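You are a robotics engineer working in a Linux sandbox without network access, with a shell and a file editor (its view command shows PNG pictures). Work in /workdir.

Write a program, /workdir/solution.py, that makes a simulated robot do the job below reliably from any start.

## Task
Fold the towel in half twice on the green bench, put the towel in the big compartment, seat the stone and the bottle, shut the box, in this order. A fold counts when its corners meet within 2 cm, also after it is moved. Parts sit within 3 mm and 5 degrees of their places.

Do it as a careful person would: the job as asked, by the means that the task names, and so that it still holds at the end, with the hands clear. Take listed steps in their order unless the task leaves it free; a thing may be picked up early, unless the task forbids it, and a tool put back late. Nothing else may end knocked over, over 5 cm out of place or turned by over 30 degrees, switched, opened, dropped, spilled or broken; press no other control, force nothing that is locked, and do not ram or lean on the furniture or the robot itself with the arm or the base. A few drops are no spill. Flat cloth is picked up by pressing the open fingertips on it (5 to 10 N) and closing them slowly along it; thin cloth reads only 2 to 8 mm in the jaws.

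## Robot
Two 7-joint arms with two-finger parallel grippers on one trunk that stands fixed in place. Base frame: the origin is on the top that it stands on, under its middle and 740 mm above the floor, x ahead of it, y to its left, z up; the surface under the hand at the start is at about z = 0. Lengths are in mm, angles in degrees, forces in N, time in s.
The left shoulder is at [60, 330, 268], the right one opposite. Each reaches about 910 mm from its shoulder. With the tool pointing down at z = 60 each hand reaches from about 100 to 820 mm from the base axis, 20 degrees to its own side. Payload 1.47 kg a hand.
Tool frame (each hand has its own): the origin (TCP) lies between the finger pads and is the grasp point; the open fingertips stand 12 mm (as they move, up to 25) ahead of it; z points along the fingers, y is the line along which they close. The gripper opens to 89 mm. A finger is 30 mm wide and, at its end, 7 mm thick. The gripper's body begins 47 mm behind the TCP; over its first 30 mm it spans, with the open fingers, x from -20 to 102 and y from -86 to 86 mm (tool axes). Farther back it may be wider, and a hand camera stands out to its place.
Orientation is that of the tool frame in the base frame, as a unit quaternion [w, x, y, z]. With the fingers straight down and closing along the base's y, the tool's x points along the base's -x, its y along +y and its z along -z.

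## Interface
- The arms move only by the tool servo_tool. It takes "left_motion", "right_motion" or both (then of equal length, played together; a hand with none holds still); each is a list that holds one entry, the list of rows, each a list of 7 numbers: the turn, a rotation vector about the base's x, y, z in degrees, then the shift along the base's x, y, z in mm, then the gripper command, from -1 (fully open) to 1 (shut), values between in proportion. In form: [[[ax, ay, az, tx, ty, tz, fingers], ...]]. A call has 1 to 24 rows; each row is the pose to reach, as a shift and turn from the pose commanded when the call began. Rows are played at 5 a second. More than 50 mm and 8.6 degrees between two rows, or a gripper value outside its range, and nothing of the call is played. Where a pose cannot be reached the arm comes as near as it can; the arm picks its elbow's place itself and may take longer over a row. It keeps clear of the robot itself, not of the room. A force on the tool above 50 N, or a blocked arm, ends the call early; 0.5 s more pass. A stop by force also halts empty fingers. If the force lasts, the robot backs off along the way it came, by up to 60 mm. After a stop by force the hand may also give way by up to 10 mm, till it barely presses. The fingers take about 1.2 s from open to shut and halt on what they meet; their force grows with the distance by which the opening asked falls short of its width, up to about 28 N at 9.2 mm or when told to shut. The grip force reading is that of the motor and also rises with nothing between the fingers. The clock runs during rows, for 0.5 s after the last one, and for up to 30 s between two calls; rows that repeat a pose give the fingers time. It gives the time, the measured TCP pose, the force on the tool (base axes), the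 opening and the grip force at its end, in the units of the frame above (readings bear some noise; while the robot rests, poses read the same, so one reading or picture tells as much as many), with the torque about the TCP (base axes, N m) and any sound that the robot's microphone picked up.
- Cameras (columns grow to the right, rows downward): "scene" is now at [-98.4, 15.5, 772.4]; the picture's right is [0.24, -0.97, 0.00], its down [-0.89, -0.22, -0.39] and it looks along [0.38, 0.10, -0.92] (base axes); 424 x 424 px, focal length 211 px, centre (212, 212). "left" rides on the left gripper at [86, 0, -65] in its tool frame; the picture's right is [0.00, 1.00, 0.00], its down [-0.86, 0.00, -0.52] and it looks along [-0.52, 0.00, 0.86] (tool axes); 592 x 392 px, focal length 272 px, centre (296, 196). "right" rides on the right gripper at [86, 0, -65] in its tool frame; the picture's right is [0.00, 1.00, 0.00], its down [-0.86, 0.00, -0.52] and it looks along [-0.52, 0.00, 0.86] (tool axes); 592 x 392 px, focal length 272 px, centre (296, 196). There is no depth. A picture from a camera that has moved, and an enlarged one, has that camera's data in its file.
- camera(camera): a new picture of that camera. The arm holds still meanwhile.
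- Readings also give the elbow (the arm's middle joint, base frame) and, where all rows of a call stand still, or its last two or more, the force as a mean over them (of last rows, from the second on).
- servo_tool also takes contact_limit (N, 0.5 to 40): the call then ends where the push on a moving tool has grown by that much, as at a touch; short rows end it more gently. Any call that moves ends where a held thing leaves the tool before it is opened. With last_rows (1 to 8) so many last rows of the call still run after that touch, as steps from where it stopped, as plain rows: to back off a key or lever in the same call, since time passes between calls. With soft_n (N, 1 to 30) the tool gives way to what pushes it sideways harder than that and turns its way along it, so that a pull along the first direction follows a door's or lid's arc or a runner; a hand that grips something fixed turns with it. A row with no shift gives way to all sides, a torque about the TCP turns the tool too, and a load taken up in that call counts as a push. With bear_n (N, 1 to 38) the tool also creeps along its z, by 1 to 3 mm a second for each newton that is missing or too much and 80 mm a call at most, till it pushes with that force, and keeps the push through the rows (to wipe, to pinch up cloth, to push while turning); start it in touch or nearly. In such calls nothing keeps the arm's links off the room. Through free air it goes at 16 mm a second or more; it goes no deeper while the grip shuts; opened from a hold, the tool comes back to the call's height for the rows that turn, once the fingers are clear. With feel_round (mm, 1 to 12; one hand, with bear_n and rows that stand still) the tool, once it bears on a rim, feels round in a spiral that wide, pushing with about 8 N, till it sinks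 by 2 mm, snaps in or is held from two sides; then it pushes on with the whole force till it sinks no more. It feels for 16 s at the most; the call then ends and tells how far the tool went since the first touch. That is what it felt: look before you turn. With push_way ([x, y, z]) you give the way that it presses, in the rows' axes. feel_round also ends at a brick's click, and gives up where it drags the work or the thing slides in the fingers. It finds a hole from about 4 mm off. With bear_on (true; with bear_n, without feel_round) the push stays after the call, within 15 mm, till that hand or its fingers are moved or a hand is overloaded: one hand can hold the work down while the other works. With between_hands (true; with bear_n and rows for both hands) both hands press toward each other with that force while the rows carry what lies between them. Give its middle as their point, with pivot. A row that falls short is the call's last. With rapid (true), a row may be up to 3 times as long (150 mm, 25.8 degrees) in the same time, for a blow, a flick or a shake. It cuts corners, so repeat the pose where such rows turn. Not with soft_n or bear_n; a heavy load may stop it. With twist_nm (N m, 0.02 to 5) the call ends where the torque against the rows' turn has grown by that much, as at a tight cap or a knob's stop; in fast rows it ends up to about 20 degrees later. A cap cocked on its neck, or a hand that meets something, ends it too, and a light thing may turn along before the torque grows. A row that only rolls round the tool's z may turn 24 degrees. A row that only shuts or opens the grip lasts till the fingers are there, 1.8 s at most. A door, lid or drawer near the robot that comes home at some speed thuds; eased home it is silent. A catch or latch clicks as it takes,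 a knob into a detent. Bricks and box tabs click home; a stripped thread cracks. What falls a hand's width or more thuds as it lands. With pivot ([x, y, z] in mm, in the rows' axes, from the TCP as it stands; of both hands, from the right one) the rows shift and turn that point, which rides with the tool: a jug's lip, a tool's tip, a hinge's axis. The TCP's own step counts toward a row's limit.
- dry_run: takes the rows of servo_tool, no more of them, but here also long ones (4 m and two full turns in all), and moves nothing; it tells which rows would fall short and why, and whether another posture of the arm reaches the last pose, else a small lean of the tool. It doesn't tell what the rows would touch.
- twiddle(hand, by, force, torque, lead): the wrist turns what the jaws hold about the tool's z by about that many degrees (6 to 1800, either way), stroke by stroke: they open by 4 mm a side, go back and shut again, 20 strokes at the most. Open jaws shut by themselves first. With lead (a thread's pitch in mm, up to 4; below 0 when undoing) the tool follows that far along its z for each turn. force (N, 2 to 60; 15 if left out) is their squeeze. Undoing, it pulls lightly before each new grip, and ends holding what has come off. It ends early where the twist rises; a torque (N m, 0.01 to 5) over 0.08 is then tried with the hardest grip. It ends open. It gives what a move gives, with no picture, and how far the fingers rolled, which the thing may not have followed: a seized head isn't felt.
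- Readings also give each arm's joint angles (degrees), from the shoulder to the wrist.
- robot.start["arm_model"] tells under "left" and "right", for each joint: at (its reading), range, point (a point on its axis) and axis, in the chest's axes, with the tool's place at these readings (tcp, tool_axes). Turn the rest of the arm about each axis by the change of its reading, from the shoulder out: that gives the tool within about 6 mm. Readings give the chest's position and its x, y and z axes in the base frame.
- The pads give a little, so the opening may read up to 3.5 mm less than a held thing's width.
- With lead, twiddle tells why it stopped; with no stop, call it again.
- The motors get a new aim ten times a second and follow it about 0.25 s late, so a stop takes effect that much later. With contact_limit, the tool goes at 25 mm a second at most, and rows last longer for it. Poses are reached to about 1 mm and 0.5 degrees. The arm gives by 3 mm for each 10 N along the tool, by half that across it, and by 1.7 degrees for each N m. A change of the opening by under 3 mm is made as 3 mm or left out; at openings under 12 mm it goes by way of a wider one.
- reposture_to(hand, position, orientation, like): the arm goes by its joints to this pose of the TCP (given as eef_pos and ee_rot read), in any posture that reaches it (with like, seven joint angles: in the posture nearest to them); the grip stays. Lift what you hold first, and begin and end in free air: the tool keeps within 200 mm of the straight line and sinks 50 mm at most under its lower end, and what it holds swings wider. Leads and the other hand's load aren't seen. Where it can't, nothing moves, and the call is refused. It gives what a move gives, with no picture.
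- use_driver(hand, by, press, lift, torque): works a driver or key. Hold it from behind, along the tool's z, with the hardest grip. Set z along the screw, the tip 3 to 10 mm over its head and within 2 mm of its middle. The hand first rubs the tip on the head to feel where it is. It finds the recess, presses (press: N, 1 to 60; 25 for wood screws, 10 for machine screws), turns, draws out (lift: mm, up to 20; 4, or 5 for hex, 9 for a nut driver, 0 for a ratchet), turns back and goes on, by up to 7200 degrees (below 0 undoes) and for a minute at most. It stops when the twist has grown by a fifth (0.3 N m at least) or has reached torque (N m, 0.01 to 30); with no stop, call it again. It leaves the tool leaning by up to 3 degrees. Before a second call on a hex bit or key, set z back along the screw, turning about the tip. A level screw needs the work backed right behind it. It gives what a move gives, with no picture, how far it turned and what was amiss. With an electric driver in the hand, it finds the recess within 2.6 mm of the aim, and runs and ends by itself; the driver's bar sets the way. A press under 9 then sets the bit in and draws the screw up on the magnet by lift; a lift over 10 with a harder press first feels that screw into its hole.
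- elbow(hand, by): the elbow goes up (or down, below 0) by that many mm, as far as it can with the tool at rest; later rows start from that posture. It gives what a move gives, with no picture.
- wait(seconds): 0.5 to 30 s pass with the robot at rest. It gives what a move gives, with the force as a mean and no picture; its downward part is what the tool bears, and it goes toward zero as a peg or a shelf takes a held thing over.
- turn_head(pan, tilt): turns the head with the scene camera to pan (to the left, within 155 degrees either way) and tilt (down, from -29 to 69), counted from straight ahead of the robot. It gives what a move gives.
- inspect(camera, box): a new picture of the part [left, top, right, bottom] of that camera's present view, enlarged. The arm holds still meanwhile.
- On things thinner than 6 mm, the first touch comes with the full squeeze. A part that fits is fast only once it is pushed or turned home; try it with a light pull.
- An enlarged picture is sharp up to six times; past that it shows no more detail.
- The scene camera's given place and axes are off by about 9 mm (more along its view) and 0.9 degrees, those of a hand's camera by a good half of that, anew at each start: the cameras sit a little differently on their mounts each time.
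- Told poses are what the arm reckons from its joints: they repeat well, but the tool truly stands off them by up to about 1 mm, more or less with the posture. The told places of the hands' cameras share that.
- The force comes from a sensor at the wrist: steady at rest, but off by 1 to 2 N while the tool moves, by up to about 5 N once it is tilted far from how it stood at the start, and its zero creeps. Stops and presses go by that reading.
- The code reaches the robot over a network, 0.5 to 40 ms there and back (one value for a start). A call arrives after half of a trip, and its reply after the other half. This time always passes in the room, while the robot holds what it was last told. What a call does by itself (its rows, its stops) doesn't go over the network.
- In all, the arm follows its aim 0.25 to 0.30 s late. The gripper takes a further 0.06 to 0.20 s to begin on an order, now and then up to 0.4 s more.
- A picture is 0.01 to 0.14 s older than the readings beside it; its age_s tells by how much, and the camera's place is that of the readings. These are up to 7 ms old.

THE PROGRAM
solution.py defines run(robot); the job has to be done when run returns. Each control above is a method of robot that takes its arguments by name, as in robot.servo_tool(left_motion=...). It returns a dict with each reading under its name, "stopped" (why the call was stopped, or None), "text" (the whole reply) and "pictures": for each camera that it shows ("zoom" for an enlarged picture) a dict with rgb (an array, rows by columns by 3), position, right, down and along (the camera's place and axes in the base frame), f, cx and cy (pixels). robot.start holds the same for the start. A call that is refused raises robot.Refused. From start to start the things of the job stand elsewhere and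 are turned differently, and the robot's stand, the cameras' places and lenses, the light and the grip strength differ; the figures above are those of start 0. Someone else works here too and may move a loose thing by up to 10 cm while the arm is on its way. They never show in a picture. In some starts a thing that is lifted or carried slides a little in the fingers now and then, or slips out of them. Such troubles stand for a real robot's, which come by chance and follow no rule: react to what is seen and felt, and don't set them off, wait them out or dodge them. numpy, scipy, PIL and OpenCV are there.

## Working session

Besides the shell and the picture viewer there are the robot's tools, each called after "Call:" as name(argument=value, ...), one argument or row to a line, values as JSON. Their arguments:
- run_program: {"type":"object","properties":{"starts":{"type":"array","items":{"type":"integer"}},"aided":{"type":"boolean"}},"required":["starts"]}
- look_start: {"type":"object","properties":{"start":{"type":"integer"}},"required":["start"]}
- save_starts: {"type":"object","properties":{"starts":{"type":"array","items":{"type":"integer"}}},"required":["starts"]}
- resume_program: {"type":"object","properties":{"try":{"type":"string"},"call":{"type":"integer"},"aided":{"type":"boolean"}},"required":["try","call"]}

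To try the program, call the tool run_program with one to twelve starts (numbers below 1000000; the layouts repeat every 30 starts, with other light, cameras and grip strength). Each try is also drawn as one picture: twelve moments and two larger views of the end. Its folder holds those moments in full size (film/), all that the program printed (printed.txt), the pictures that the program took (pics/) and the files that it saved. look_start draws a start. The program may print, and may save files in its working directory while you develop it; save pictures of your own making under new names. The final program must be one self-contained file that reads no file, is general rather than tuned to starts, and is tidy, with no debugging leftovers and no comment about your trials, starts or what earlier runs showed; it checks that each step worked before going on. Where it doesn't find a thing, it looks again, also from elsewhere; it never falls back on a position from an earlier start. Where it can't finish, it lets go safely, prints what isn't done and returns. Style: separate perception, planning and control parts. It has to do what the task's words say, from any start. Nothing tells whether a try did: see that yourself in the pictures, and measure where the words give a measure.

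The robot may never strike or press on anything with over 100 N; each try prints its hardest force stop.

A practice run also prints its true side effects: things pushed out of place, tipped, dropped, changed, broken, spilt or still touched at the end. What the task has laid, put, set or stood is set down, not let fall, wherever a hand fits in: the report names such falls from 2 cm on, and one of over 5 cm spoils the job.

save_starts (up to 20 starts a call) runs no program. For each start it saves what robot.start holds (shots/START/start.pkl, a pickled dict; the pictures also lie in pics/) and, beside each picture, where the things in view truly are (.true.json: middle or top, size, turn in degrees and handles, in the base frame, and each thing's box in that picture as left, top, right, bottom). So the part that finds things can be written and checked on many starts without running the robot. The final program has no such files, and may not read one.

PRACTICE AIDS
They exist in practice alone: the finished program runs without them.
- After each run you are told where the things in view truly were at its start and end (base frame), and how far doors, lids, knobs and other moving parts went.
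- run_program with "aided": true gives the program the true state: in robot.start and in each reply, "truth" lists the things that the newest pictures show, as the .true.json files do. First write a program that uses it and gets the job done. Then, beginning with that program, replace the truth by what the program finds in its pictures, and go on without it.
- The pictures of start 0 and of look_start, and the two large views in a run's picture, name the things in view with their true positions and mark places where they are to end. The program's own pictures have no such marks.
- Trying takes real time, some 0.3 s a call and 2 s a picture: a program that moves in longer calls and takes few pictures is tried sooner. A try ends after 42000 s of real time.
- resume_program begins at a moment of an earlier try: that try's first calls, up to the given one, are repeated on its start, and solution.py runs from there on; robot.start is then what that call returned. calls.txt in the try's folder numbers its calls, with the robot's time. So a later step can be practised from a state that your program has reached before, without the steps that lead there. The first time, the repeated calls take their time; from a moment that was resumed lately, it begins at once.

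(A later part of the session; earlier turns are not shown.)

View /workdir/dev/m.png

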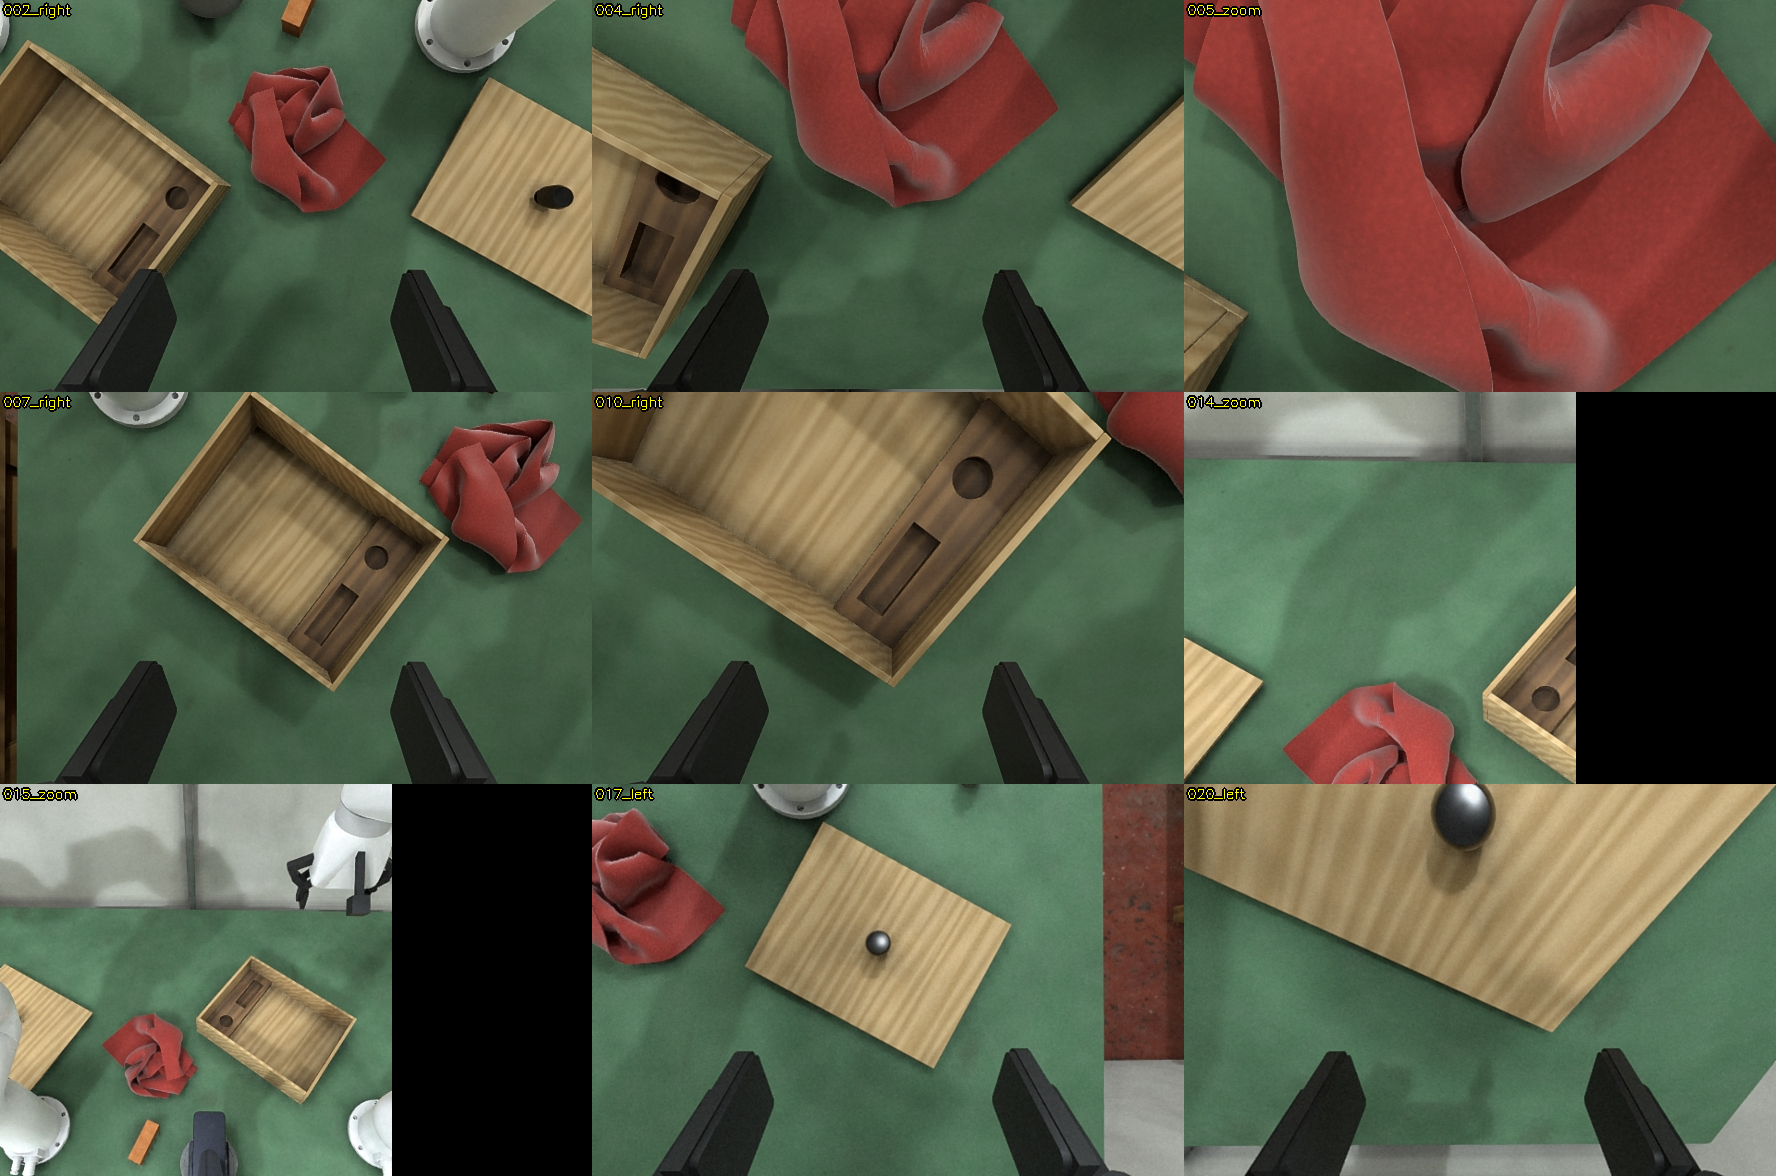

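```bash
cd /workdir; cat > dev/xlib.py <<'E'
"""Experiment helpers."""
import numpy as np, time, pickle, cv2, json
from scipy.spatial.transform import Rotation as Rot
np.set_printoptions(precision=1,suppress=True,linewidth=200)
def q2R(q): return Rot.from_quat([q[1],q[2],q[3],q[0]])
DOWN=Rot.from_quat([0,1,0,0])
def down(yaw,pitch=0,roll=0): return Rot.from_euler('z',yaw,degrees=True)*Rot.from_euler('y',pitch,degrees=True)*Rot.from_euler('x',roll,degrees=True)*DOWN
SH={'left':np.array([60,330.]),'right':np.array([60,-330.])}
def az(h,p): d=np.array(p[:2])-SH[h]; return np.degrees(np.arctan2(d[1],d[0]))
def g_of(w): return float(np.clip(1-2*w/89,-1,1))
def ypr(R):
    return (R*DOWN.inv()).as_euler('ZYX',degrees=True)
class C:
    def __init__(s,r):
        s.r=r; s.last=r.start; s.g={h:(-1 if r.start[h+'_grip_width']>85 else 1 if r.start[h+'_grip_width']<12 else g_of(r.start[h+'_grip_width'])) for h in SH}
        s.cmd={}
        for h in SH: s.sync(h)
    def pose(s,h): return np.array(s.last[h+'_eef_pos']),q2R(s.last[h+'_ee_rot'])
    def sync(s,h): s.cmd[h]=s.pose(h)
    def path(s,h,p,yaw=None,pitch=0,roll=0,step=45,n=None):
        p0,R0=s.cmd[h]; a0=ypr(R0); p=np.array(p,float)
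        j7=s.last[h+'_joint angles'][6]
        rel0=(180+j7) if h=='left' else (180-j7)
        y0=a0[0]+360*np.round((az(h,p0)+rel0-a0[0])/360)
        if yaw is None: a1=np.array([y0,a0[1],a0[2]])
        else: a1=np.array([az(h,p)+(yaw-az(h,p))%360,pitch,roll])
        a0=np.array([y0,a0[1],a0[2]])
        if n is None: n=int(max(1,np.ceil(np.linalg.norm(p-p0)/step),np.ceil(np.linalg.norm(a1-a0)/8)))
        return [(p0+(p-p0)*k/n,down(*(a0+(a1-a0)*k/n)),s.g[h]) for k in range(1,n+1)]
    def play(s,paths,quiet=False,**kw):
        n=max(len(v) for v in paths.values())
        paths={h:v+[v[-1]]*(n-len(v)) for h,v in paths.items()}
        t=time.time()
        for i in range(0,n,21):
            args={}
            for h,v in paths.items():
                p0,R0=s.cmd[h]
                args[h+'_motion']=[[[float(x) for x in [*(R*R0.inv()).as_rotvec(degrees=True),*(p-p0),g]] for p,R,g in v[i:i+21]]]
            s.last=s.r.servo_tool(**args,**kw)
            for h,v in paths.items():
                e=v[i:i+21][-1]; s.g[h]=e[2]
                if s.last['stopped'] or 'bear_n' in kw: s.sync(h)
                else: s.cmd[h]=e[:2]
            if s.last['stopped']: break
        if not quiet:
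            for h,v in paths.items():
                print(f"t{s.last['time']} {h} want",v[-1][0],'at',s.last[h+'_eef_pos'],ypr(s.pose(h)[1]),'F',s.last[h+'_wrist_force'],'w',s.last[h+'_grip_width'],'gf',s.last[h+'_gripper_force'],'stop',s.last['stopped'],'real',round(time.time()-t,1),s.extra())
        return s.last
    def extra(s):
        known=('time','left_','right_','chest','head','left joints','right joints')
        return [l for l in s.last['text'].split('\n') if not l.startswith(known)]
    def go(s,h,p,yaw=None,pitch=0,roll=0,w=None,step=45,**kw):
        if w is not None: s.g[h]=g_of(w)
        return s.play({h:s.path(h,p,yaw,pitch,roll,step)},**kw)
    def both(s,pl,pr,step=45,al=(),ar=(),**kw):
        n=max(len(s.path('left',pl,*al,step=step)),len(s.path('right',pr,*ar,step=step)))
        return s.play({'left':s.path('left',pl,*al,n=n),'right':s.path('right',pr,*ar,n=n)},**kw)
    def grip(s,h,w,n=1,**kw):
        g0=s.g[h]; g1=g_of(w); p,R=s.cmd[h]
        return s.play({h:[(p,R,g0+(g1-g0)*k/n) for k in range(1,n+1)]},**kw)
    def pic(s,cam,box=None):
        r=s.r.inspect(camera=cam,box=box) if box else s.r.camera(camera=cam)
        s.truth=r.get('truth')
        return r['pictures']['zoom' if box else cam]
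    def towel(s):
        for t in s.truth or []:
            if t['name']=='towel':
                print('   towel',t['own_corners'],'open',t['lies_open'],'top',t['top_z'],{k:v for k,v in t.items() if k not in ('name','centre','corners','own_corners','lies_open','top_z','box')}); return np.array(t['own_corners'])
    def pinch(s,h,xy,yaw,w=40,force=7,n=10,z0=30):
        s.go(h,[*xy,90],yaw,w=w)
        s.go(h,[*xy,z0],yaw)
        s.go(h,[*xy,5],yaw,contact_limit=3,step=5)
        p,R=s.cmd[h]; g0=s.g[h]
        s.play({h:[(p,R,g0)]*3+[(p,R,g0+(1-g0)*k/n) for k in range(1,n+1)]+[(p,R,1)]*3},bear_n=force)
E
cat > solution.py <<'E'
import sys; sys.path.insert(0,'/workdir/dev')
from xlib import *
def run(robot):
    c=C(robot)
    robot.turn_head(pan=0,tilt=55)
    c.go('right',[400,-150,330],180)
    c.go('left',[330,400,250],190)
    c.pinch('left',[231,205],170,w=50)
    c.pic('left'); c.towel()
    for z in (60,150,300,470):
        c.go('left',[231+z/5,205-z/4,z],step=25)
        c.pic('left'); c.pic('scene',[60,60,364,364]); c.towel()
    robot.wait(seconds=2)
    c.go('right',[330,-200,250],90,pitch=-50)
    c.pic('right'); c.towel()
E
```

```text
(no output)
```

Call:
run_program(
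  starts=[0],
  aided=true,
)

```text
start 0: the program ran to its end; ended at 36 s after 25 calls; force stops 0; side effects: shop towel is still touched; picture: runs/004_start0/film.png
truly, at the start (base frame, mm): towel middle [200.0, 112.0, 16.0], its own corners [[180.0, 106.0, 1.0], [164.0, 37.0, 12.0], [151.0, 84.0, 24.0], [236.0, 231.0, 1.0]], 26% lying open; green bench top [274.0, 112.0, 0.0], turned -90.0 degrees; big compartment top [255.0, -162.0, 6.0], turned -37.0 degrees; cleaning kit box middle [273.0, -138.0, 31.0], turned -37.0 degrees; oilstone middle [38.0, 120.0, 13.0], turned 157.0 degrees; dropper bottle middle [71.0, 542.0, 23.0], turned 163.0 degrees; kit box lid middle [284.0, 424.0, 20.0], turned -29.0 degrees
truly, at the end (base frame, mm): towel middle [340.0, 86.0, 267.0], its own corners [[299.0, 113.0, 198.0], [351.0, 118.0, 67.0], [329.0, 59.0, 213.0], [328.0, 94.0, 437.0]], 15% lying open; green bench top [274.0, 112.0, 0.0], turned -90.0 degrees; big compartment top [255.0, -162.0, 6.0], turned -37.0 degrees; cleaning kit box middle [273.0, -138.0, 31.0], turned -37.0 degrees; oilstone middle [38.0, 120.0, 13.0], turned 157.0 degrees; dropper bottle middle [71.0, 542.0, 23.0], turned 163.0 degrees; kit box lid middle [284.0, 424.0, 20.0], turned -29.0 degrees
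t [ 400. -150.  330.] at [400.2, -150.2, 329.9] [-180.     0.    -0.2] F [0.2, 0.1, -0.1] w 88.9 gf 0.1 stop None real 3.3 []
t12.5 left want [330. 400. 250.] at [330.0, 399.2, 249.7] [-169.8   -0.2   -0. ] F [0.3, 0.2, 0.0] w 88.9 gf 0.1 stop None real 3.2 []
t14.7 left want [231. 205.  90.] at [230.3, 205.3, 89.2] [170.   -0.1  -0.2] F [0.1, 0.1, 0.1] w 49.9 gf 0.0 stop None real 1.2 []
t16.2 left want [231. 205.  30.] at [231.1, 205.5, 29.9] [170.1  -0.1  -0.1] F [0.2, 0.1, 0.0] w 49.9 gf 0.1 stop None real 0.9 []
t17.3 left want [231. 205.   5.] at [231.7, 204.9, 24.3] [170.1  -0.1   0. ] F [0.2, 0.2, 1.8] w 49.9 gf 0.4 stop stopped in row 3 (left hand): the force on the tool changed by as much as was asked; the commanded pose now lies on the row's line, as far along as the tool got real 2.2 ["stopped in row 3 (left hand): the force on the tool changed by as much as was asked; the commanded pose now lies on the row's line, as far along as the tool got"]
t23.3 left want [231.7 204.9  24.3] at [232.4, 204.3, 25.9] [169.9   0.1   0.1] F [-2.4, -0.5, 15.1] w 2.9 gf 16.9 stop None real 15.3 []
   towel [[180.0, 106.0, 1.0], [164.0, 37.0, 12.0], [160.0, 96.0, 32.0], [236.0, 208.0, 0.0]] open 0.27 top 52.0 {}
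t24.3 left want [243. 190.  60.] at [242.0, 191.0, 58.8] [169.9   0.    0. ] F [0.5, -0.1, 0.3] w 2.9 gf 17.2 stop None real 3.2 []
   towel [[180.0, 106.0, 1.0], [164.0, 37.0, 12.0], [159.0, 97.0, 31.0], [246.0, 197.0, 27.0]] open 0.26 top 53.0 {}
t25.7 left want [261.  167.5 150. ] at [260.1, 168.2, 148.2] [169.9   0.    0. ] F [0.3, 0.3, -0.2] w 2.9 gf 17.6 stop None real 4.4 []
   towel [[180.0, 106.0, 1.0], [164.0, 38.0, 12.0], [168.0, 104.0, 32.0], [264.0, 174.0, 117.0]] open 0.25 top 143.0 {}
t27.8 left want [291. 130. 300.] at [290.0, 131.0, 298.4] [170.   -0.1   0. ] F [0.1, 0.1, -0.4] w 2.9 gf 17.3 stop None real 6.1 []
   towel [[203.0, 170.0, 36.0], [238.0, 20.0, 2.0], [287.0, 94.0, 47.0], [294.0, 137.0, 267.0]] open 0.21 top 293.0 {}
t30.0 left want [325.   87.5 470. ] at [324.0, 88.3, 468.3] [169.9  -0.1   0. ] F [0.3, -0.2, -0.4] w 2.9 gf 17.4 stop None real 4.7 []
   towel [[303.0, 123.0, 199.0], [361.0, 97.0, 66.0], [335.0, 60.0, 211.0], [328.0, 94.0, 436.0]] open 0.15 top 462.0 {}
t35.7 right want [ 330. -200.  250.] at [330.3, -200.0, 249.9] [ 90.3 -50.1  -0.4] F [-1.6, 0.3, 1.0] w 88.9 gf 0.1 stop None real 8.1 []
   towel [[299.0, 113.0, 198.0], [351.0, 118.0, 67.0], [329.0, 59.0, 213.0], [328.0, 94.0, 437.0]] open 0.15 top 462.0 {}
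```

```bash
cd /workdir; cd runs/004_start0/pics; python3 /workdir/dev/mont.py 4 444x330 $(ls *.png | grep -v 000_)
```

```text
(no output)
```

View /workdir/dev/m.png

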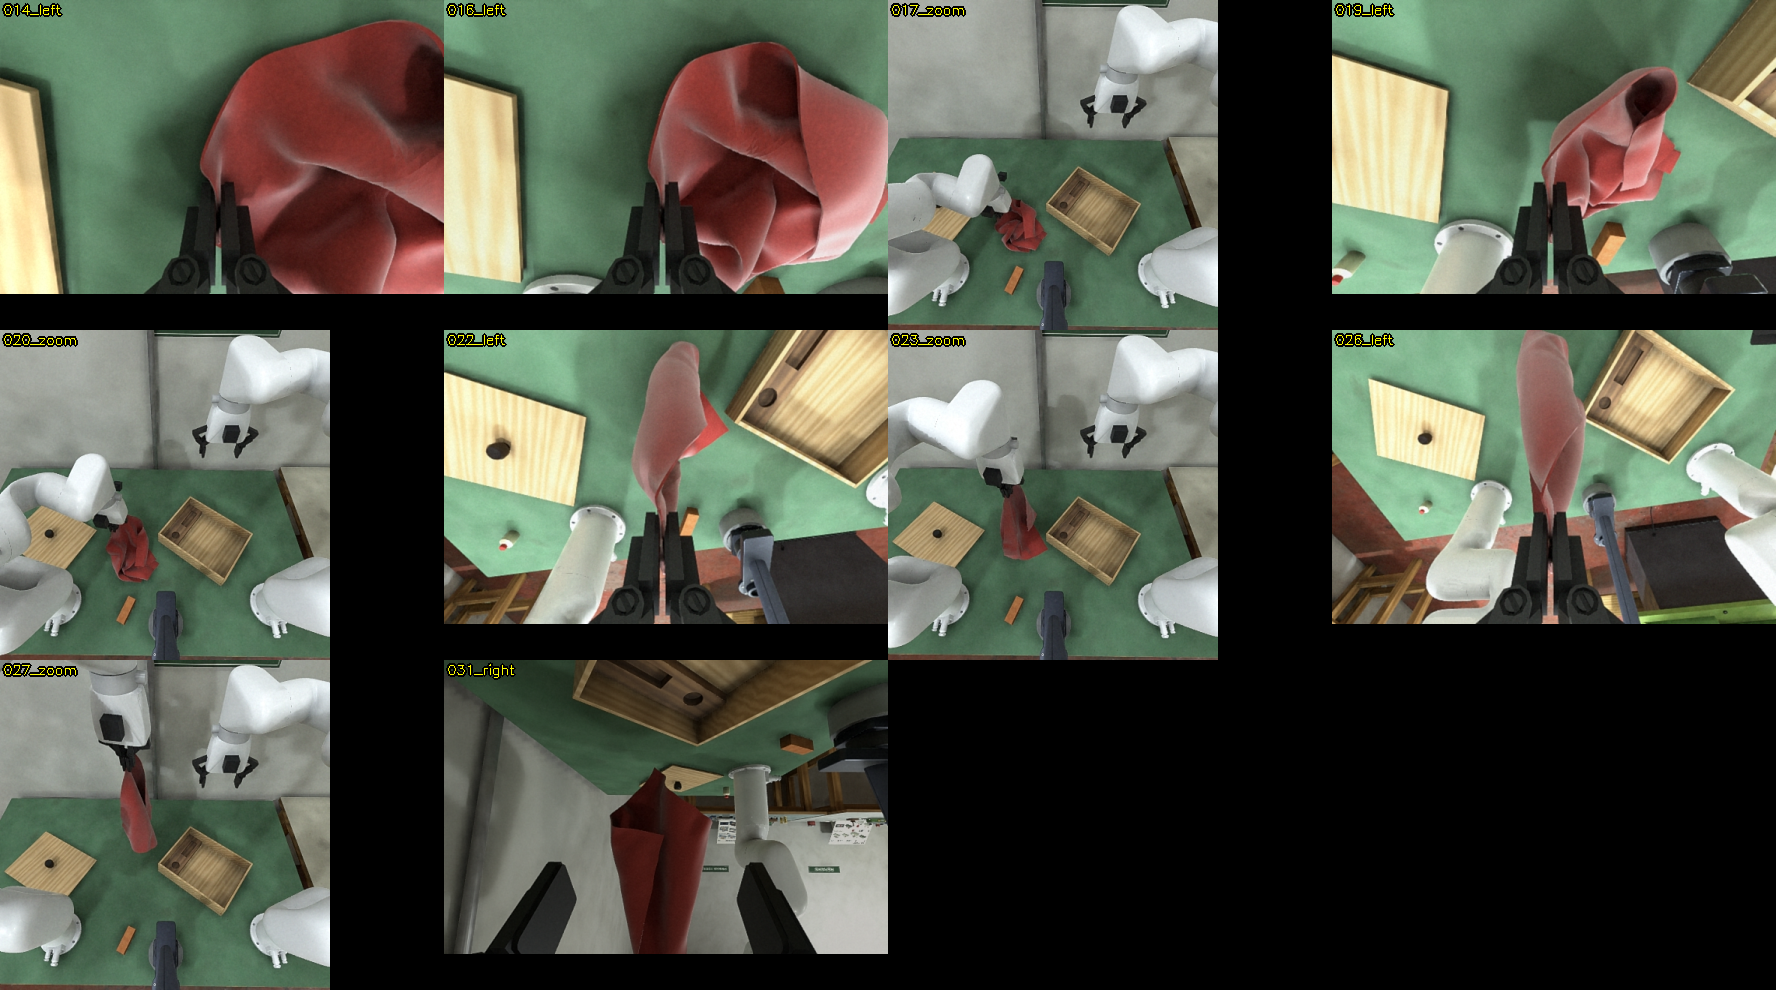

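```bash
cd /workdir; cat runs/004_start0/calls.txt | sed -n 15,26p; cat > solution.py <<'E'
import sys; sys.path.insert(0,'/workdir/dev')
from xlib import *
def lay(c,h,p0,p1,yaw,pitch=0,roll=0):
    c.go(h,[*p0,440],yaw,pitch,roll,step=35,quiet=True)
    c.r.wait(seconds=0.5)
    p0=np.array(p0,float);p1=np.array(p1,float)
    path=[]
    R=c.cmd[h][1]
    for k in range(1,17):
        u=k/16
        path.append((np.array([*(p0+(p1-p0)*u),420+(40-420)*u]),R,1))
    c.play({h:path})
    c.pic('scene',[110,130,290,310]); c.towel()
    path=[(np.array([*(p1+(p0-p1)*k/12),40+400*k/12]),R,1) for k in range(1,13)]
    c.play({h:path},quiet=True)
def run(robot):
    c=C(robot)
    lay(c,'left',[500,100],[130,150],170)
    lay(c,'left',[500,100],[130,150],90)
    lay(c,'left',[500,100],[130,150],270)
    lay(c,'left',[500,100],[130,150],90,roll=35)
    lay(c,'left',[130,130],[490,130],90)
E
```

```text
15 25.7 s camera
16 25.8 s inspect
17 27.8 s servo_tool
18 27.8 s camera
19 27.8 s inspect
20 30.0 s servo_tool
21 30.0 s camera
22 30.0 s inspect
23 32.5 s wait
24 35.7 s servo_tool
25 35.7 s camera
```

Call:
resume_program(
  try="004_start0",
  call=22,
  aided=true,
)

```text
start 0: the program ran to its end; ended at 92 s after 27 calls; force stops 0; side effects: shop towel is still touched; picture: runs/005_start0/film.png
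truly, at the start (base frame, mm): towel middle [200.0, 112.0, 16.0], its own corners [[180.0, 106.0, 1.0], [164.0, 37.0, 12.0], [151.0, 84.0, 24.0], [236.0, 231.0, 1.0]], 26% lying open; green bench top [274.0, 112.0, 0.0], turned -90.0 degrees; big compartment top [255.0, -162.0, 6.0], turned -37.0 degrees; cleaning kit box middle [273.0, -138.0, 31.0], turned -37.0 degrees; oilstone middle [38.0, 120.0, 13.0], turned 157.0 degrees; dropper bottle middle [71.0, 542.0, 23.0], turned 163.0 degrees; kit box lid middle [284.0, 424.0, 20.0], turned -29.0 degrees
truly, at the end (base frame, mm): towel middle [142.0, 104.0, 254.0], its own corners [[124.0, 121.0, 173.0], [153.0, 132.0, 59.0], [85.0, 55.0, 214.0], [154.0, 118.0, 422.0]], 14% lying open; green bench top [274.0, 112.0, 0.0], turned -90.0 degrees; big compartment top [255.0, -162.0, 6.0], turned -37.0 degrees; cleaning kit box middle [273.0, -138.0, 31.0], turned -37.0 degrees; oilstone middle [38.0, 120.0, 13.0], turned 157.0 degrees; dropper bottle middle [71.0, 542.0, 23.0], turned 163.0 degrees; kit box lid middle [284.0, 424.0, 20.0], turned -29.0 degrees
t37.9 left want [130. 150.  40.] at [130.6, 150.0, 41.0] [170.1   0.2  -0. ] F [0.3, 0.3, 0.0] w 2.9 gf 17.6 stop None real 14.2 []
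   towel [[257.0, 172.0, 1.0], [465.0, 114.0, 3.0], [309.0, 91.0, 24.0], [135.0, 157.0, 11.0]] open 0.39 top 43.0 {}
t49.1 left want [130. 150.  40.] at [131.5, 149.0, 41.3] [89.8  0.3 -0. ] F [0.2, -0.2, 0.0] w 2.4 gf 16.6 stop None real 12.4 []
   towel [[345.0, 186.0, 17.0], [461.0, 84.0, 2.0], [274.0, 84.0, 1.0], [139.0, 145.0, 10.0]] open 0.49 top 46.0 {}
t64.9 left want [130. 150.  40.] at [139.7, 147.8, 49.9] [-90.2   0.2  -0. ] F [0.4, -0.2, 0.0] w 2.9 gf 17.4 stop None real 12.8 ['left hand out of reach, approached as far as the arm can: row 16 (row 16: joint 4, 7 at its end (1 is at the shoulder); short by 12.0 mm and 0.0 degrees)']
   towel [[339.0, 61.0, 23.0], [455.0, 128.0, 4.0], [352.0, 116.0, 20.0], [133.0, 150.0, 19.0]] open 0.46 top 46.0 {}
t78.2 left want [130. 150.  40.] at [139.0, 148.1, 49.3] [125.1   0.4  28.2] F [1.4, 0.0, -0.8] w 2.9 gf 17.0 stop None real 12.5 []
   towel [[298.0, 104.0, 6.0], [455.0, 100.0, 3.0], [348.0, 69.0, 16.0], [134.0, 139.0, 20.0]] open 0.4 top 43.0 {}
t89.4 left want [490. 130.  40.] at [499.7, 127.4, 49.6] [119.6  19.3  -1.7] F [0.7, -0.4, 1.6] w 2.4 gf 16.8 stop None real 12.4 []
   towel [[271.0, 100.0, 3.0], [223.0, 119.0, 4.0], [317.0, 48.0, 1.0], [514.0, 119.0, 22.0]] open 0.35 top 51.0 {}
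```

```bash
cd /workdir; cd runs/005_start0/pics; python3 /workdir/dev/mont.py 3 424x424 $(ls *.png | grep -v 000_ | tail -5)
```

```text
(no output)
```

View /workdir/dev/m.png

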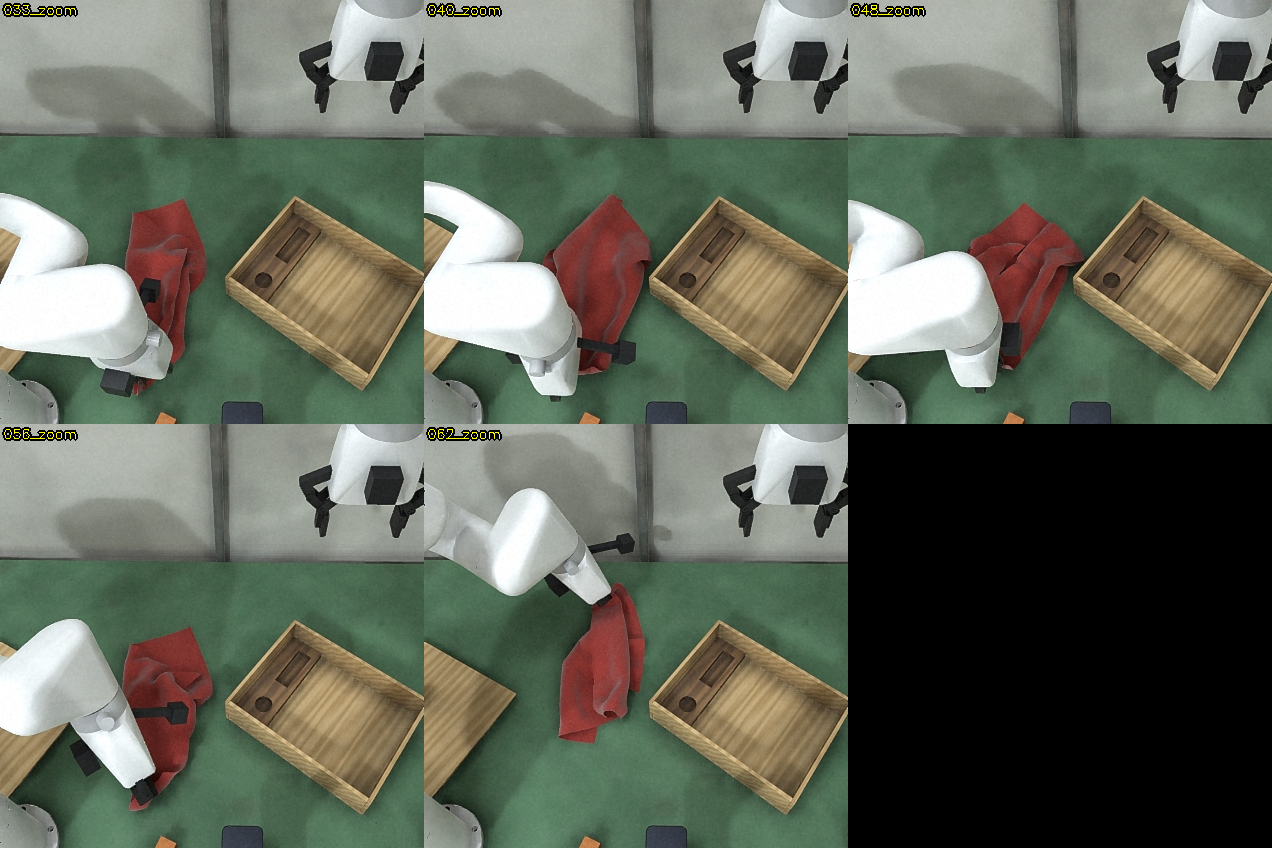

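```bash
cd /workdir; cat > solution.py <<'E'
import sys; sys.path.insert(0,'/workdir/dev')
from xlib import *
def dry(c,paths):
    args={}
    for h,v in paths.items():
        p0,R0=c.cmd[h]
        args[h+'_motion']=[[[float(x) for x in [*(R*R0.inv()).as_rotvec(degrees=True),*(p-p0),g]] for p,R,g in v]]
    t=time.time();r=c.r.dry_run(**args); return r['text'],round(time.time()-t,2)
def run(robot):
    c=C(robot)
    c.go('right',[400,-150,330],90)
    c.go('left',[350,200,250],270,w=0)
    c.go('right',[350,-100,330],90,pitch=-59,w=0)
    c.pic('right')
    c.go('left',[350,200,250],180)
    c.pic('right')
    c.go('left',[350,200,250],180,w=40)
    c.pic('right')
    c.go('left',[350,200,250],180,w=89)
    c.pic('right')
    c.go('left',[350,200,250],90,w=89)
    c.pic('right')
    c.go('left',[350,200,250],90,w=40)
    c.pic('right')
    c.go('left',[350,200,250],90,w=0)
    c.pic('right')
    for yl,yr,pitch in [(270,90,0),(270,90,-15),(270,90,-30),(180,180,0),(90,270,0),(90,270,15),(90,270,30),(90,90,0)]:
      for w in (40,):
        c.g['left']=c.g['right']=g_of(w)
        c.both([350,200,200],[350,-200,200],al=(yl,pitch),ar=(yr,pitch),quiet=True)
        print(yl,yr,pitch,w,c.extra())
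        print(dry(c,{'left':c.path('left',[350,0,200],n=20),'right':c.path('right',[350,0,200],n=20)}))
    c.go('right',[350,-300,300],180)
    c.go('left',[350,300,300],180)
    for h,p in [('right',[37,219,100]),('left',[37,219,100]),('left',[120,1000,30]),('right',[350,500,30]),('right',[17,-143,30])]:
        print(h,p,dry(c,{h:c.path(h,p,n=20)}))
E
```

```text
(no output)
```

Call:
run_program(
  starts=[4],
)

```text
start 4: the program ran to its end; ended at 55 s after 42 calls; force stops 0; side effects: none; picture: runs/006_start4/film.png
truly, at the start (base frame, mm): towel middle [258.0, -100.0, 17.0], its own corners [[274.0, -101.0, 1.0], [311.0, -44.0, 6.0], [302.0, -35.0, 6.0], [199.0, -192.0, 1.0]], 26% lying open; green bench top [172.0, -148.0, 0.0], turned 93.0 degrees; big compartment top [274.0, 177.0, 6.0], turned -132.0 degrees; cleaning kit box middle [297.0, 156.0, 31.0], turned -132.0 degrees; oilstone middle [435.0, -209.0, 13.0], turned 27.0 degrees; dropper bottle middle [230.0, -328.0, 23.0], turned -27.0 degrees; kit box lid middle [255.0, -597.0, 20.0], turned 80.0 degrees
truly, at the end (base frame, mm): towel middle [258.0, -100.0, 17.0], its own corners [[274.0, -101.0, 1.0], [311.0, -44.0, 6.0], [302.0, -35.0, 6.0], [199.0, -192.0, 1.0]], 26% lying open; green bench top [172.0, -148.0, 0.0], turned 93.0 degrees; big compartment top [274.0, 177.0, 6.0], turned -132.0 degrees; cleaning kit box middle [297.0, 156.0, 31.0], turned -132.0 degrees; oilstone middle [435.0, -209.0, 13.0], turned 27.0 degrees; dropper bottle middle [230.0, -328.0, 23.0], turned -27.0 degrees; kit box lid middle [255.0, -597.0, 20.0], turned 80.0 degrees
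ht want [ 350. -100.  330.] at [349.6, -99.8, 330.2] [ 90.  -58.7  -0.2] F [0.0, -0.1, 0.4] w 0.0 gf 18.8 stop None real 2.1 []
t18.4 left want [350. 200. 250.] at [350.2, 200.2, 249.9] [-179.9    0.    -0.1] F [-0.3, -0.3, 0.8] w 0.0 gf 20.0 stop None real 2.0 []
t19.8 left want [350. 200. 250.] at [350.2, 200.2, 249.8] [-179.9    0.    -0.1] F [-0.3, -0.2, 0.7] w 40.0 gf 0.0 stop None real 0.9 []
t21.4 left want [350. 200. 250.] at [350.1, 200.2, 249.7] [-180.     0.    -0.1] F [-0.4, -0.2, 0.7] w 88.7 gf 0.0 stop None real 1.0 []
t24.4 left want [350. 200. 250.] at [350.2, 200.1, 249.8] [90.1  0.  -0.2] F [-0.5, -0.5, 0.4] w 88.7 gf 0.1 stop None real 1.8 []
t26.0 left want [350. 200. 250.] at [350.1, 200.1, 249.7] [90.2  0.  -0.2] F [-0.3, -0.4, 0.4] w 40.0 gf 0.0 stop None real 0.9 []
t27.6 left want [350. 200. 250.] at [350.1, 200.1, 249.6] [90.2  0.  -0.2] F [-0.5, -0.5, 0.7] w 0.0 gf 19.0 stop None real 1.0 []
270 90 0 40 []
('every row is in reach', 0.33)
270 90 -15 40 []
('every row is in reach', 0.08)
270 90 -30 40 []
('every row is in reach', 0.08)
180 180 0 40 []
('every row is in reach', 0.35)
90 270 0 40 []
('every row is in reach', 0.27)
90 270 15 40 []
('every row is in reach', 0.07)
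90 270 30 40 []
('every row is in reach', 0.08)
90 90 0 40 []
('every row is in reach', 0.33)
t52.2 right want [ 350. -300.  300.] at [350.0, -300.1, 299.8] [-179.8    0.1   -0.2] F [0.1, -0.1, 0.3] w 40.0 gf 0.0 stop None real 1.7 []
t55.2 left want [350. 300. 300.] at [350.2, 300.3, 299.9] [-179.9   -0.     0.1] F [-0.2, -0.3, 0.2] w 40.0 gf 0.1 stop None real 1.6 []
right [37, 219, 100] ('right hand would fall short: row 18, 19, 20 (row 18: the arm would meet the other arm; short by 12.0 mm and 0.0 degrees; no clear posture reaches the last pose from here; it does with the tool turned by [30.0, 0.0, 0.0] degrees about the base axes)', 0.38)
left [37, 219, 100] ("left hand would fall short: row 13, 14, 15, 16, 17, 18, 19, 20 (row 13: the arm would meet the robot's body; short by 10.0 mm and 0.0 degrees; no clear posture reaches the last pose from here; it does with the tool turned by [30.0, 0.0, 0.0] degrees about the base axes)", 0.23)
left [120, 1000, 30] ('every row is in reach', 0.07)
right [350, 500, 30] ('right hand would fall short: row 13, 14, 15, 16, 17, 18, 19, 20 (row 13: the arm would meet the other arm; short by 33.0 mm and 0.0 degrees; no clear posture reaches the last pose from here)', 0.36)
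right [17, -143, 30] ('every row is in reach', 0.2)
```

```bash
cd /workdir; cd runs/006_start4/pics; python3 /workdir/dev/mont.py 3 592x392 $(ls *.png | grep -v 000_ ); cat $(ls *right.json | tail -1)
```

```text
{"position": [348.7, -200.3, 290.3], "right": [-1.0, 0.0049, -0.0019], "down": [-0.0019, 0.0019, 1.0], "along": [0.0049, 1.0, -0.0019], "f": 271.7, "cx": 296.0, "cy": 196.0, "age_s": 0.033}
```

View /workdir/dev/m.png

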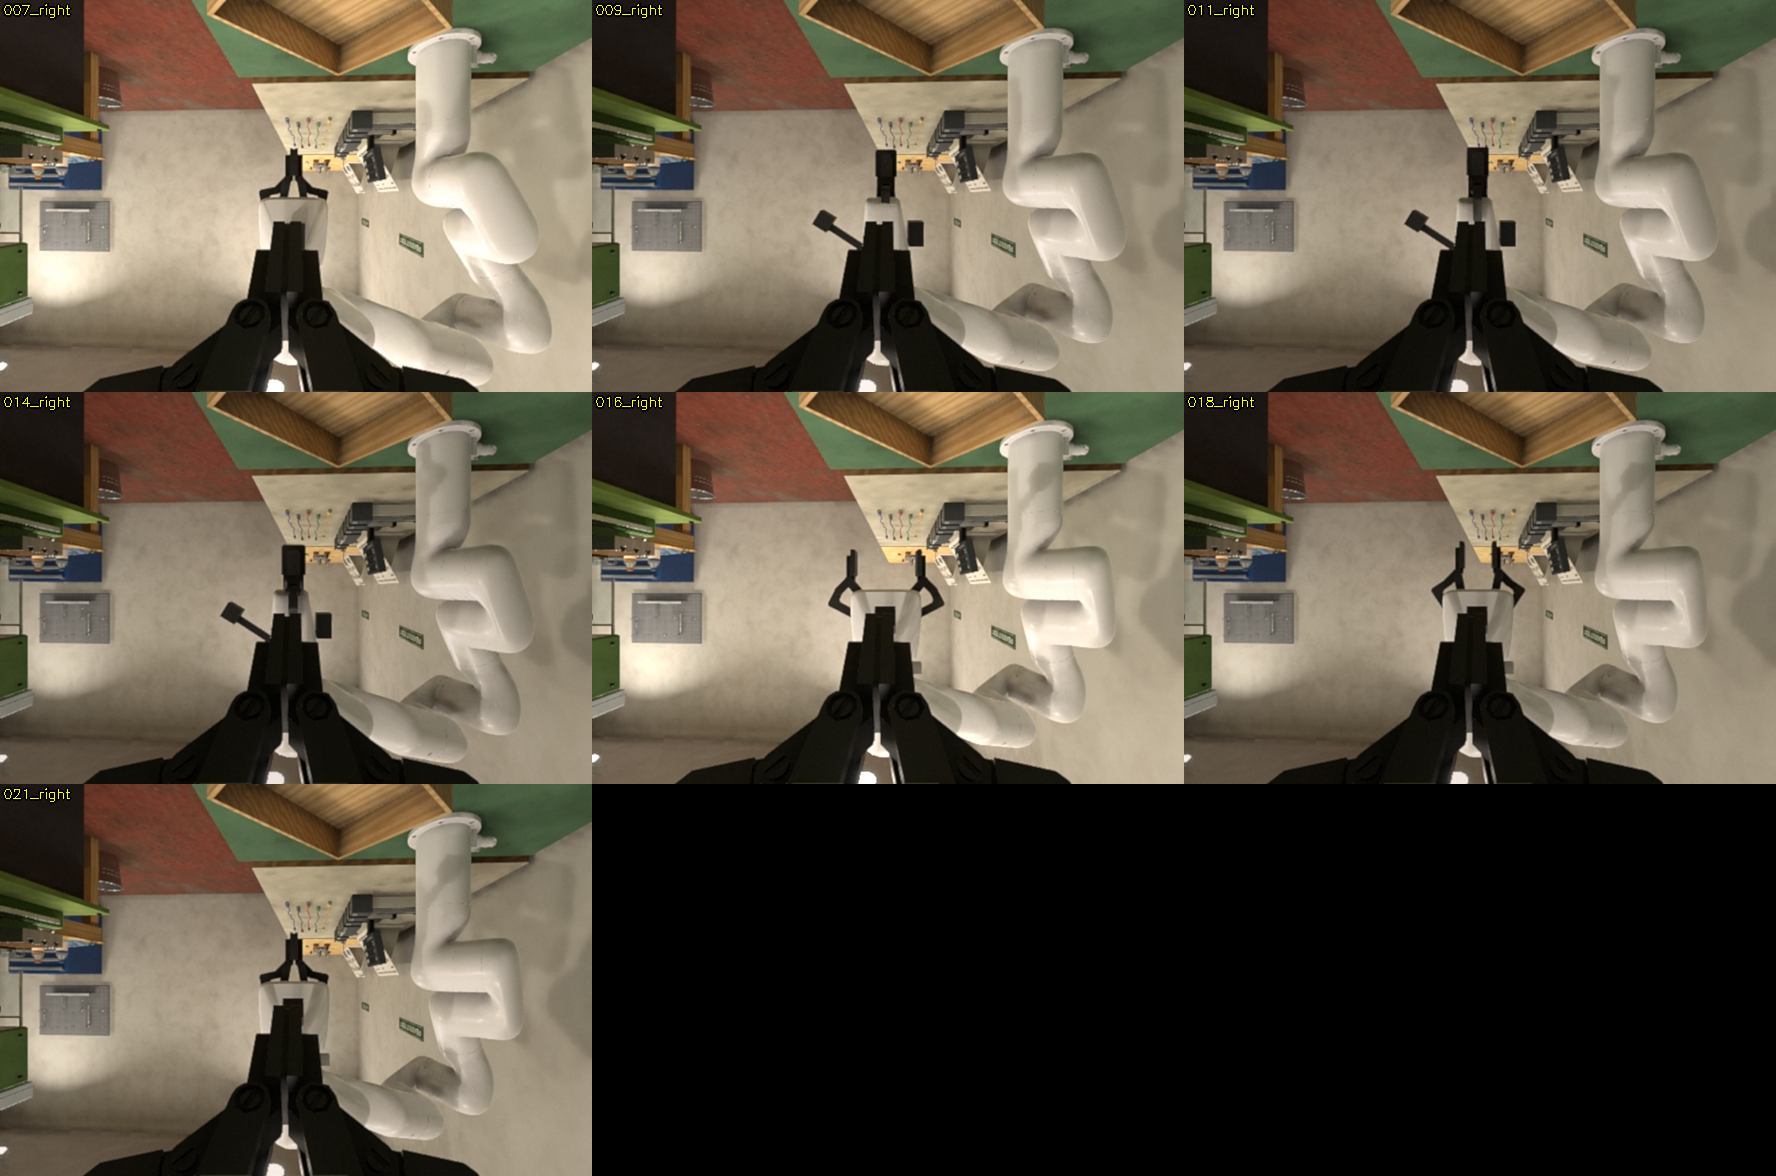

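```bash
cd /workdir; cat >> dev/xlib.py <<'E'
def dry(c,paths):
    args={}
    for h,v in paths.items():
        p0,R0=c.cmd[h]
        args[h+'_motion']=[[[float(x) for x in [*(R*R0.inv()).as_rotvec(degrees=True),*(p-p0),g]] for p,R,g in v]]
    r=c.r.dry_run(**args); return r['text']
E
sed -i "s/if s.last\['stopped'\] or 'bear_n' in kw: s.sync(h)/if s.last['stopped'] or 'bear_n' in kw or 'out of reach' in s.last['text']: s.sync(h)/" dev/xlib.py
cat > solution.py <<'E'
import sys; sys.path.insert(0,'/workdir/dev')
from xlib import *
def run(robot):
    c=C(robot)
    c.go('right',[400,-150,330],90,quiet=True)
    c.go('left',[350,200,250],270,w=0,quiet=True)
    c.go('right',[350,-100,330],90,pitch=-59,w=89,quiet=True)
    c.pic('right',[176,130,416,390])
    c.go('left',[350,200,250],180,quiet=True)
    c.pic('right',[176,130,416,390])
    c.go('left',[350,200,250],90,quiet=True)
    for w in (0,25,40,55,89):
        c.grip('left',w,quiet=True)
        c.pic('right',[216,135,376,255])
    import re
    for yl,yr,pitch in [(270,90,0),(270,90,-15),(270,90,-30),(180,180,0),(90,270,0),(90,270,15),(90,270,30),(90,90,0)]:
        c.g['left']=c.g['right']=g_of(40)
        c.both([350,0,150],[350,-300,150],al=(yl,pitch),ar=(yr,pitch),quiet=True)
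        t=dry(c,{'right':c.path('right',[350,-20,150],n=14)})
        print(yl,yr,pitch,c.extra(),t)
    for yl,yr,pitch in [(180,0,0),(180,0,-15),(180,0,-30)]:
        c.both([300,100,150],[300,-200,150],al=(180,0),ar=(180,0),quiet=True)
        c.go('left',[400,0,150],yl,pitch,quiet=True)
        c.go('right',[200,-150,150],yr,pitch,quiet=True)
        t=dry(c,{'right':c.path('right',[200,0,150],n=2)+[(np.array([200+20*k,0,150]),c.cmd['right'][1],0) for k in range(1,11)]})
        print(yl,yr,pitch,c.extra(),t)
E
```

```text
(no output)
```

Call:
run_program(
  starts=[4],
)

```text
start 4: the program ran to its end; ended at 83 s after 52 calls; force stops 0; side effects: none; picture: runs/007_start4/film.png
truly, at the start (base frame, mm): towel middle [258.0, -100.0, 17.0], its own corners [[274.0, -101.0, 1.0], [311.0, -44.0, 6.0], [302.0, -35.0, 6.0], [199.0, -192.0, 1.0]], 26% lying open; green bench top [172.0, -148.0, 0.0], turned 93.0 degrees; big compartment top [274.0, 177.0, 6.0], turned -132.0 degrees; cleaning kit box middle [297.0, 156.0, 31.0], turned -132.0 degrees; oilstone middle [435.0, -209.0, 13.0], turned 27.0 degrees; dropper bottle middle [230.0, -328.0, 23.0], turned -27.0 degrees; kit box lid middle [255.0, -597.0, 20.0], turned 80.0 degrees
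truly, at the end (base frame, mm): towel middle [258.0, -100.0, 17.0], its own corners [[274.0, -101.0, 1.0], [311.0, -44.0, 6.0], [302.0, -35.0, 6.0], [199.0, -192.0, 1.0]], 26% lying open; green bench top [172.0, -148.0, 0.0], turned 93.0 degrees; big compartment top [274.0, 177.0, 6.0], turned -132.0 degrees; cleaning kit box middle [297.0, 156.0, 31.0], turned -132.0 degrees; oilstone middle [435.0, -209.0, 13.0], turned 27.0 degrees; dropper bottle middle [230.0, -328.0, 23.0], turned -27.0 degrees; kit box lid middle [255.0, -597.0, 20.0], turned 80.0 degrees
270 90 0 [] right hand would fall short: row 12, 13, 14 (row 12: the arm would meet the other arm; short by 19.0 mm and 0.0 degrees; no clear posture reaches the last pose from here; it does with the tool turned by [0.0, -30.0, 0.0] degrees about the base axes)
270 90 -15 [] every row is in reach
270 90 -30 [] every row is in reach
180 180 0 [] right hand would fall short: row 12, 13, 14 (row 12: the arm would meet the other arm; short by 20.0 mm and 0.0 degrees; no clear posture reaches the last pose from here; it does with the tool turned by [30.0, 0.0, 0.0] degrees about the base axes)
90 270 0 [] right hand would fall short: row 12, 13, 14 (row 12: the arm would meet the other arm; short by 19.0 mm and 0.0 degrees; no clear posture reaches the last pose from here; it does with the tool turned by [0.0, 30.0, 0.0] degrees about the base axes)
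90 270 15 [] every row is in reach
90 270 30 [] every row is in reach
90 90 0 [] right hand would fall short: row 12, 13, 14 (row 12: the arm would meet the other arm; short by 20.0 mm and 0.0 degrees; no clear posture reaches the last pose from here; it does with the tool turned by [0.0, -30.0, 0.0] degrees about the base axes)
180 0 0 [] right hand would fall short: row 6, 7, 8, 9, 10, 11, 12 (row 6: the arm would meet the other arm; short by 14.0 mm and 0.0 degrees; no clear posture reaches the last pose from here; it does with the tool turned by [21.0, 21.0, 0.0] degrees about the base axes)
180 0 -15 [] right hand would fall short: row 12 (row 12: the arm would meet the other arm; short by 14.0 mm and 0.0 degrees; no clear posture reaches the last pose from here; it does with the tool turned by [14.0, 0.0, 4.0] degrees about the base axes)
180 0 -30 ['the right upper arm leant on something, up to 26 N', 'stops so far: 1', 'stopped in row 21 (right hand): the arm was blocked; the commanded pose is now the measured one'] every row is in reach
```

```bash
cd /workdir; cd runs/007_start4/pics; python3 /workdir/dev/mont.py 3 592x444 $(ls *.png | grep -v 000_ ) ../film/11*.png; for f in *zoom.json; do echo $f; cat $f; echo; done
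```

```text
007_zoom.json
{"position": [349.6, -200.5, 289.9], "right": [-1.0, 0.0031, -0.005], "down": [-0.005, -0.0045, 1.0], "along": [0.0031, 1.0, 0.0046], "f": 409.6, "cx": 296.0, "cy": 99.5, "age_s": 0.016}
009_zoom.json
{"position": [349.9, -200.6, 289.9], "right": [-1.0, 0.0029, -0.0036], "down": [-0.0037, -0.0028, 1.0], "along": [0.0029, 1.0, 0.0028], "f": 409.6, "cx": 296.0, "cy": 99.5, "age_s": 0.039}
013_zoom.json
{"position": [349.9, -200.6, 289.9], "right": [-1.0, 0.0029, -0.0036], "down": [-0.0036, -0.0028, 1.0], "along": [0.0028, 1.0, 0.0028], "f": 887.5, "cx": 296.0, "cy": 199.3, "age_s": 0.025}
015_zoom.json
{"position": [349.9, -200.6, 289.9], "right": [-1.0, 0.0028, -0.0036], "down": [-0.0036, -0.0028, 1.0], "along": [0.0028, 1.0, 0.0028], "f": 887.5, "cx": 296.0, "cy": 199.3, "age_s": 0.018}
017_zoom.json
{"position": [349.9, -200.6, 289.9], "right": [-1.0, 0.0028, -0.0036], "down": [-0.0036, -0.0028, 1.0], "along": [0.0028, 1.0, 0.0028], "f": 887.5, "cx": 296.0, "cy": 199.3, "age_s": 0.023}
019_zoom.json
{"position": [349.9, -200.6, 289.9], "right": [-1.0, 0.0028, -0.0036], "down": [-0.0036, -0.0027, 1.0], "along": [0.0028, 1.0, 0.0028], "f": 887.5, "cx": 296.0, "cy": 199.3, "age_s": 0.038}
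022_zoom.json
{"position": [349.9, -200.6, 289.9], "right": [-1.0, 0.0028, -0.0036], "down": [-0.0036, -0.0027, 1.0], "along": [0.0028, 1.0, 0.0027], "f": 887.5, "cx": 296.0, "cy": 199.3, "age_s": 0.044}
```

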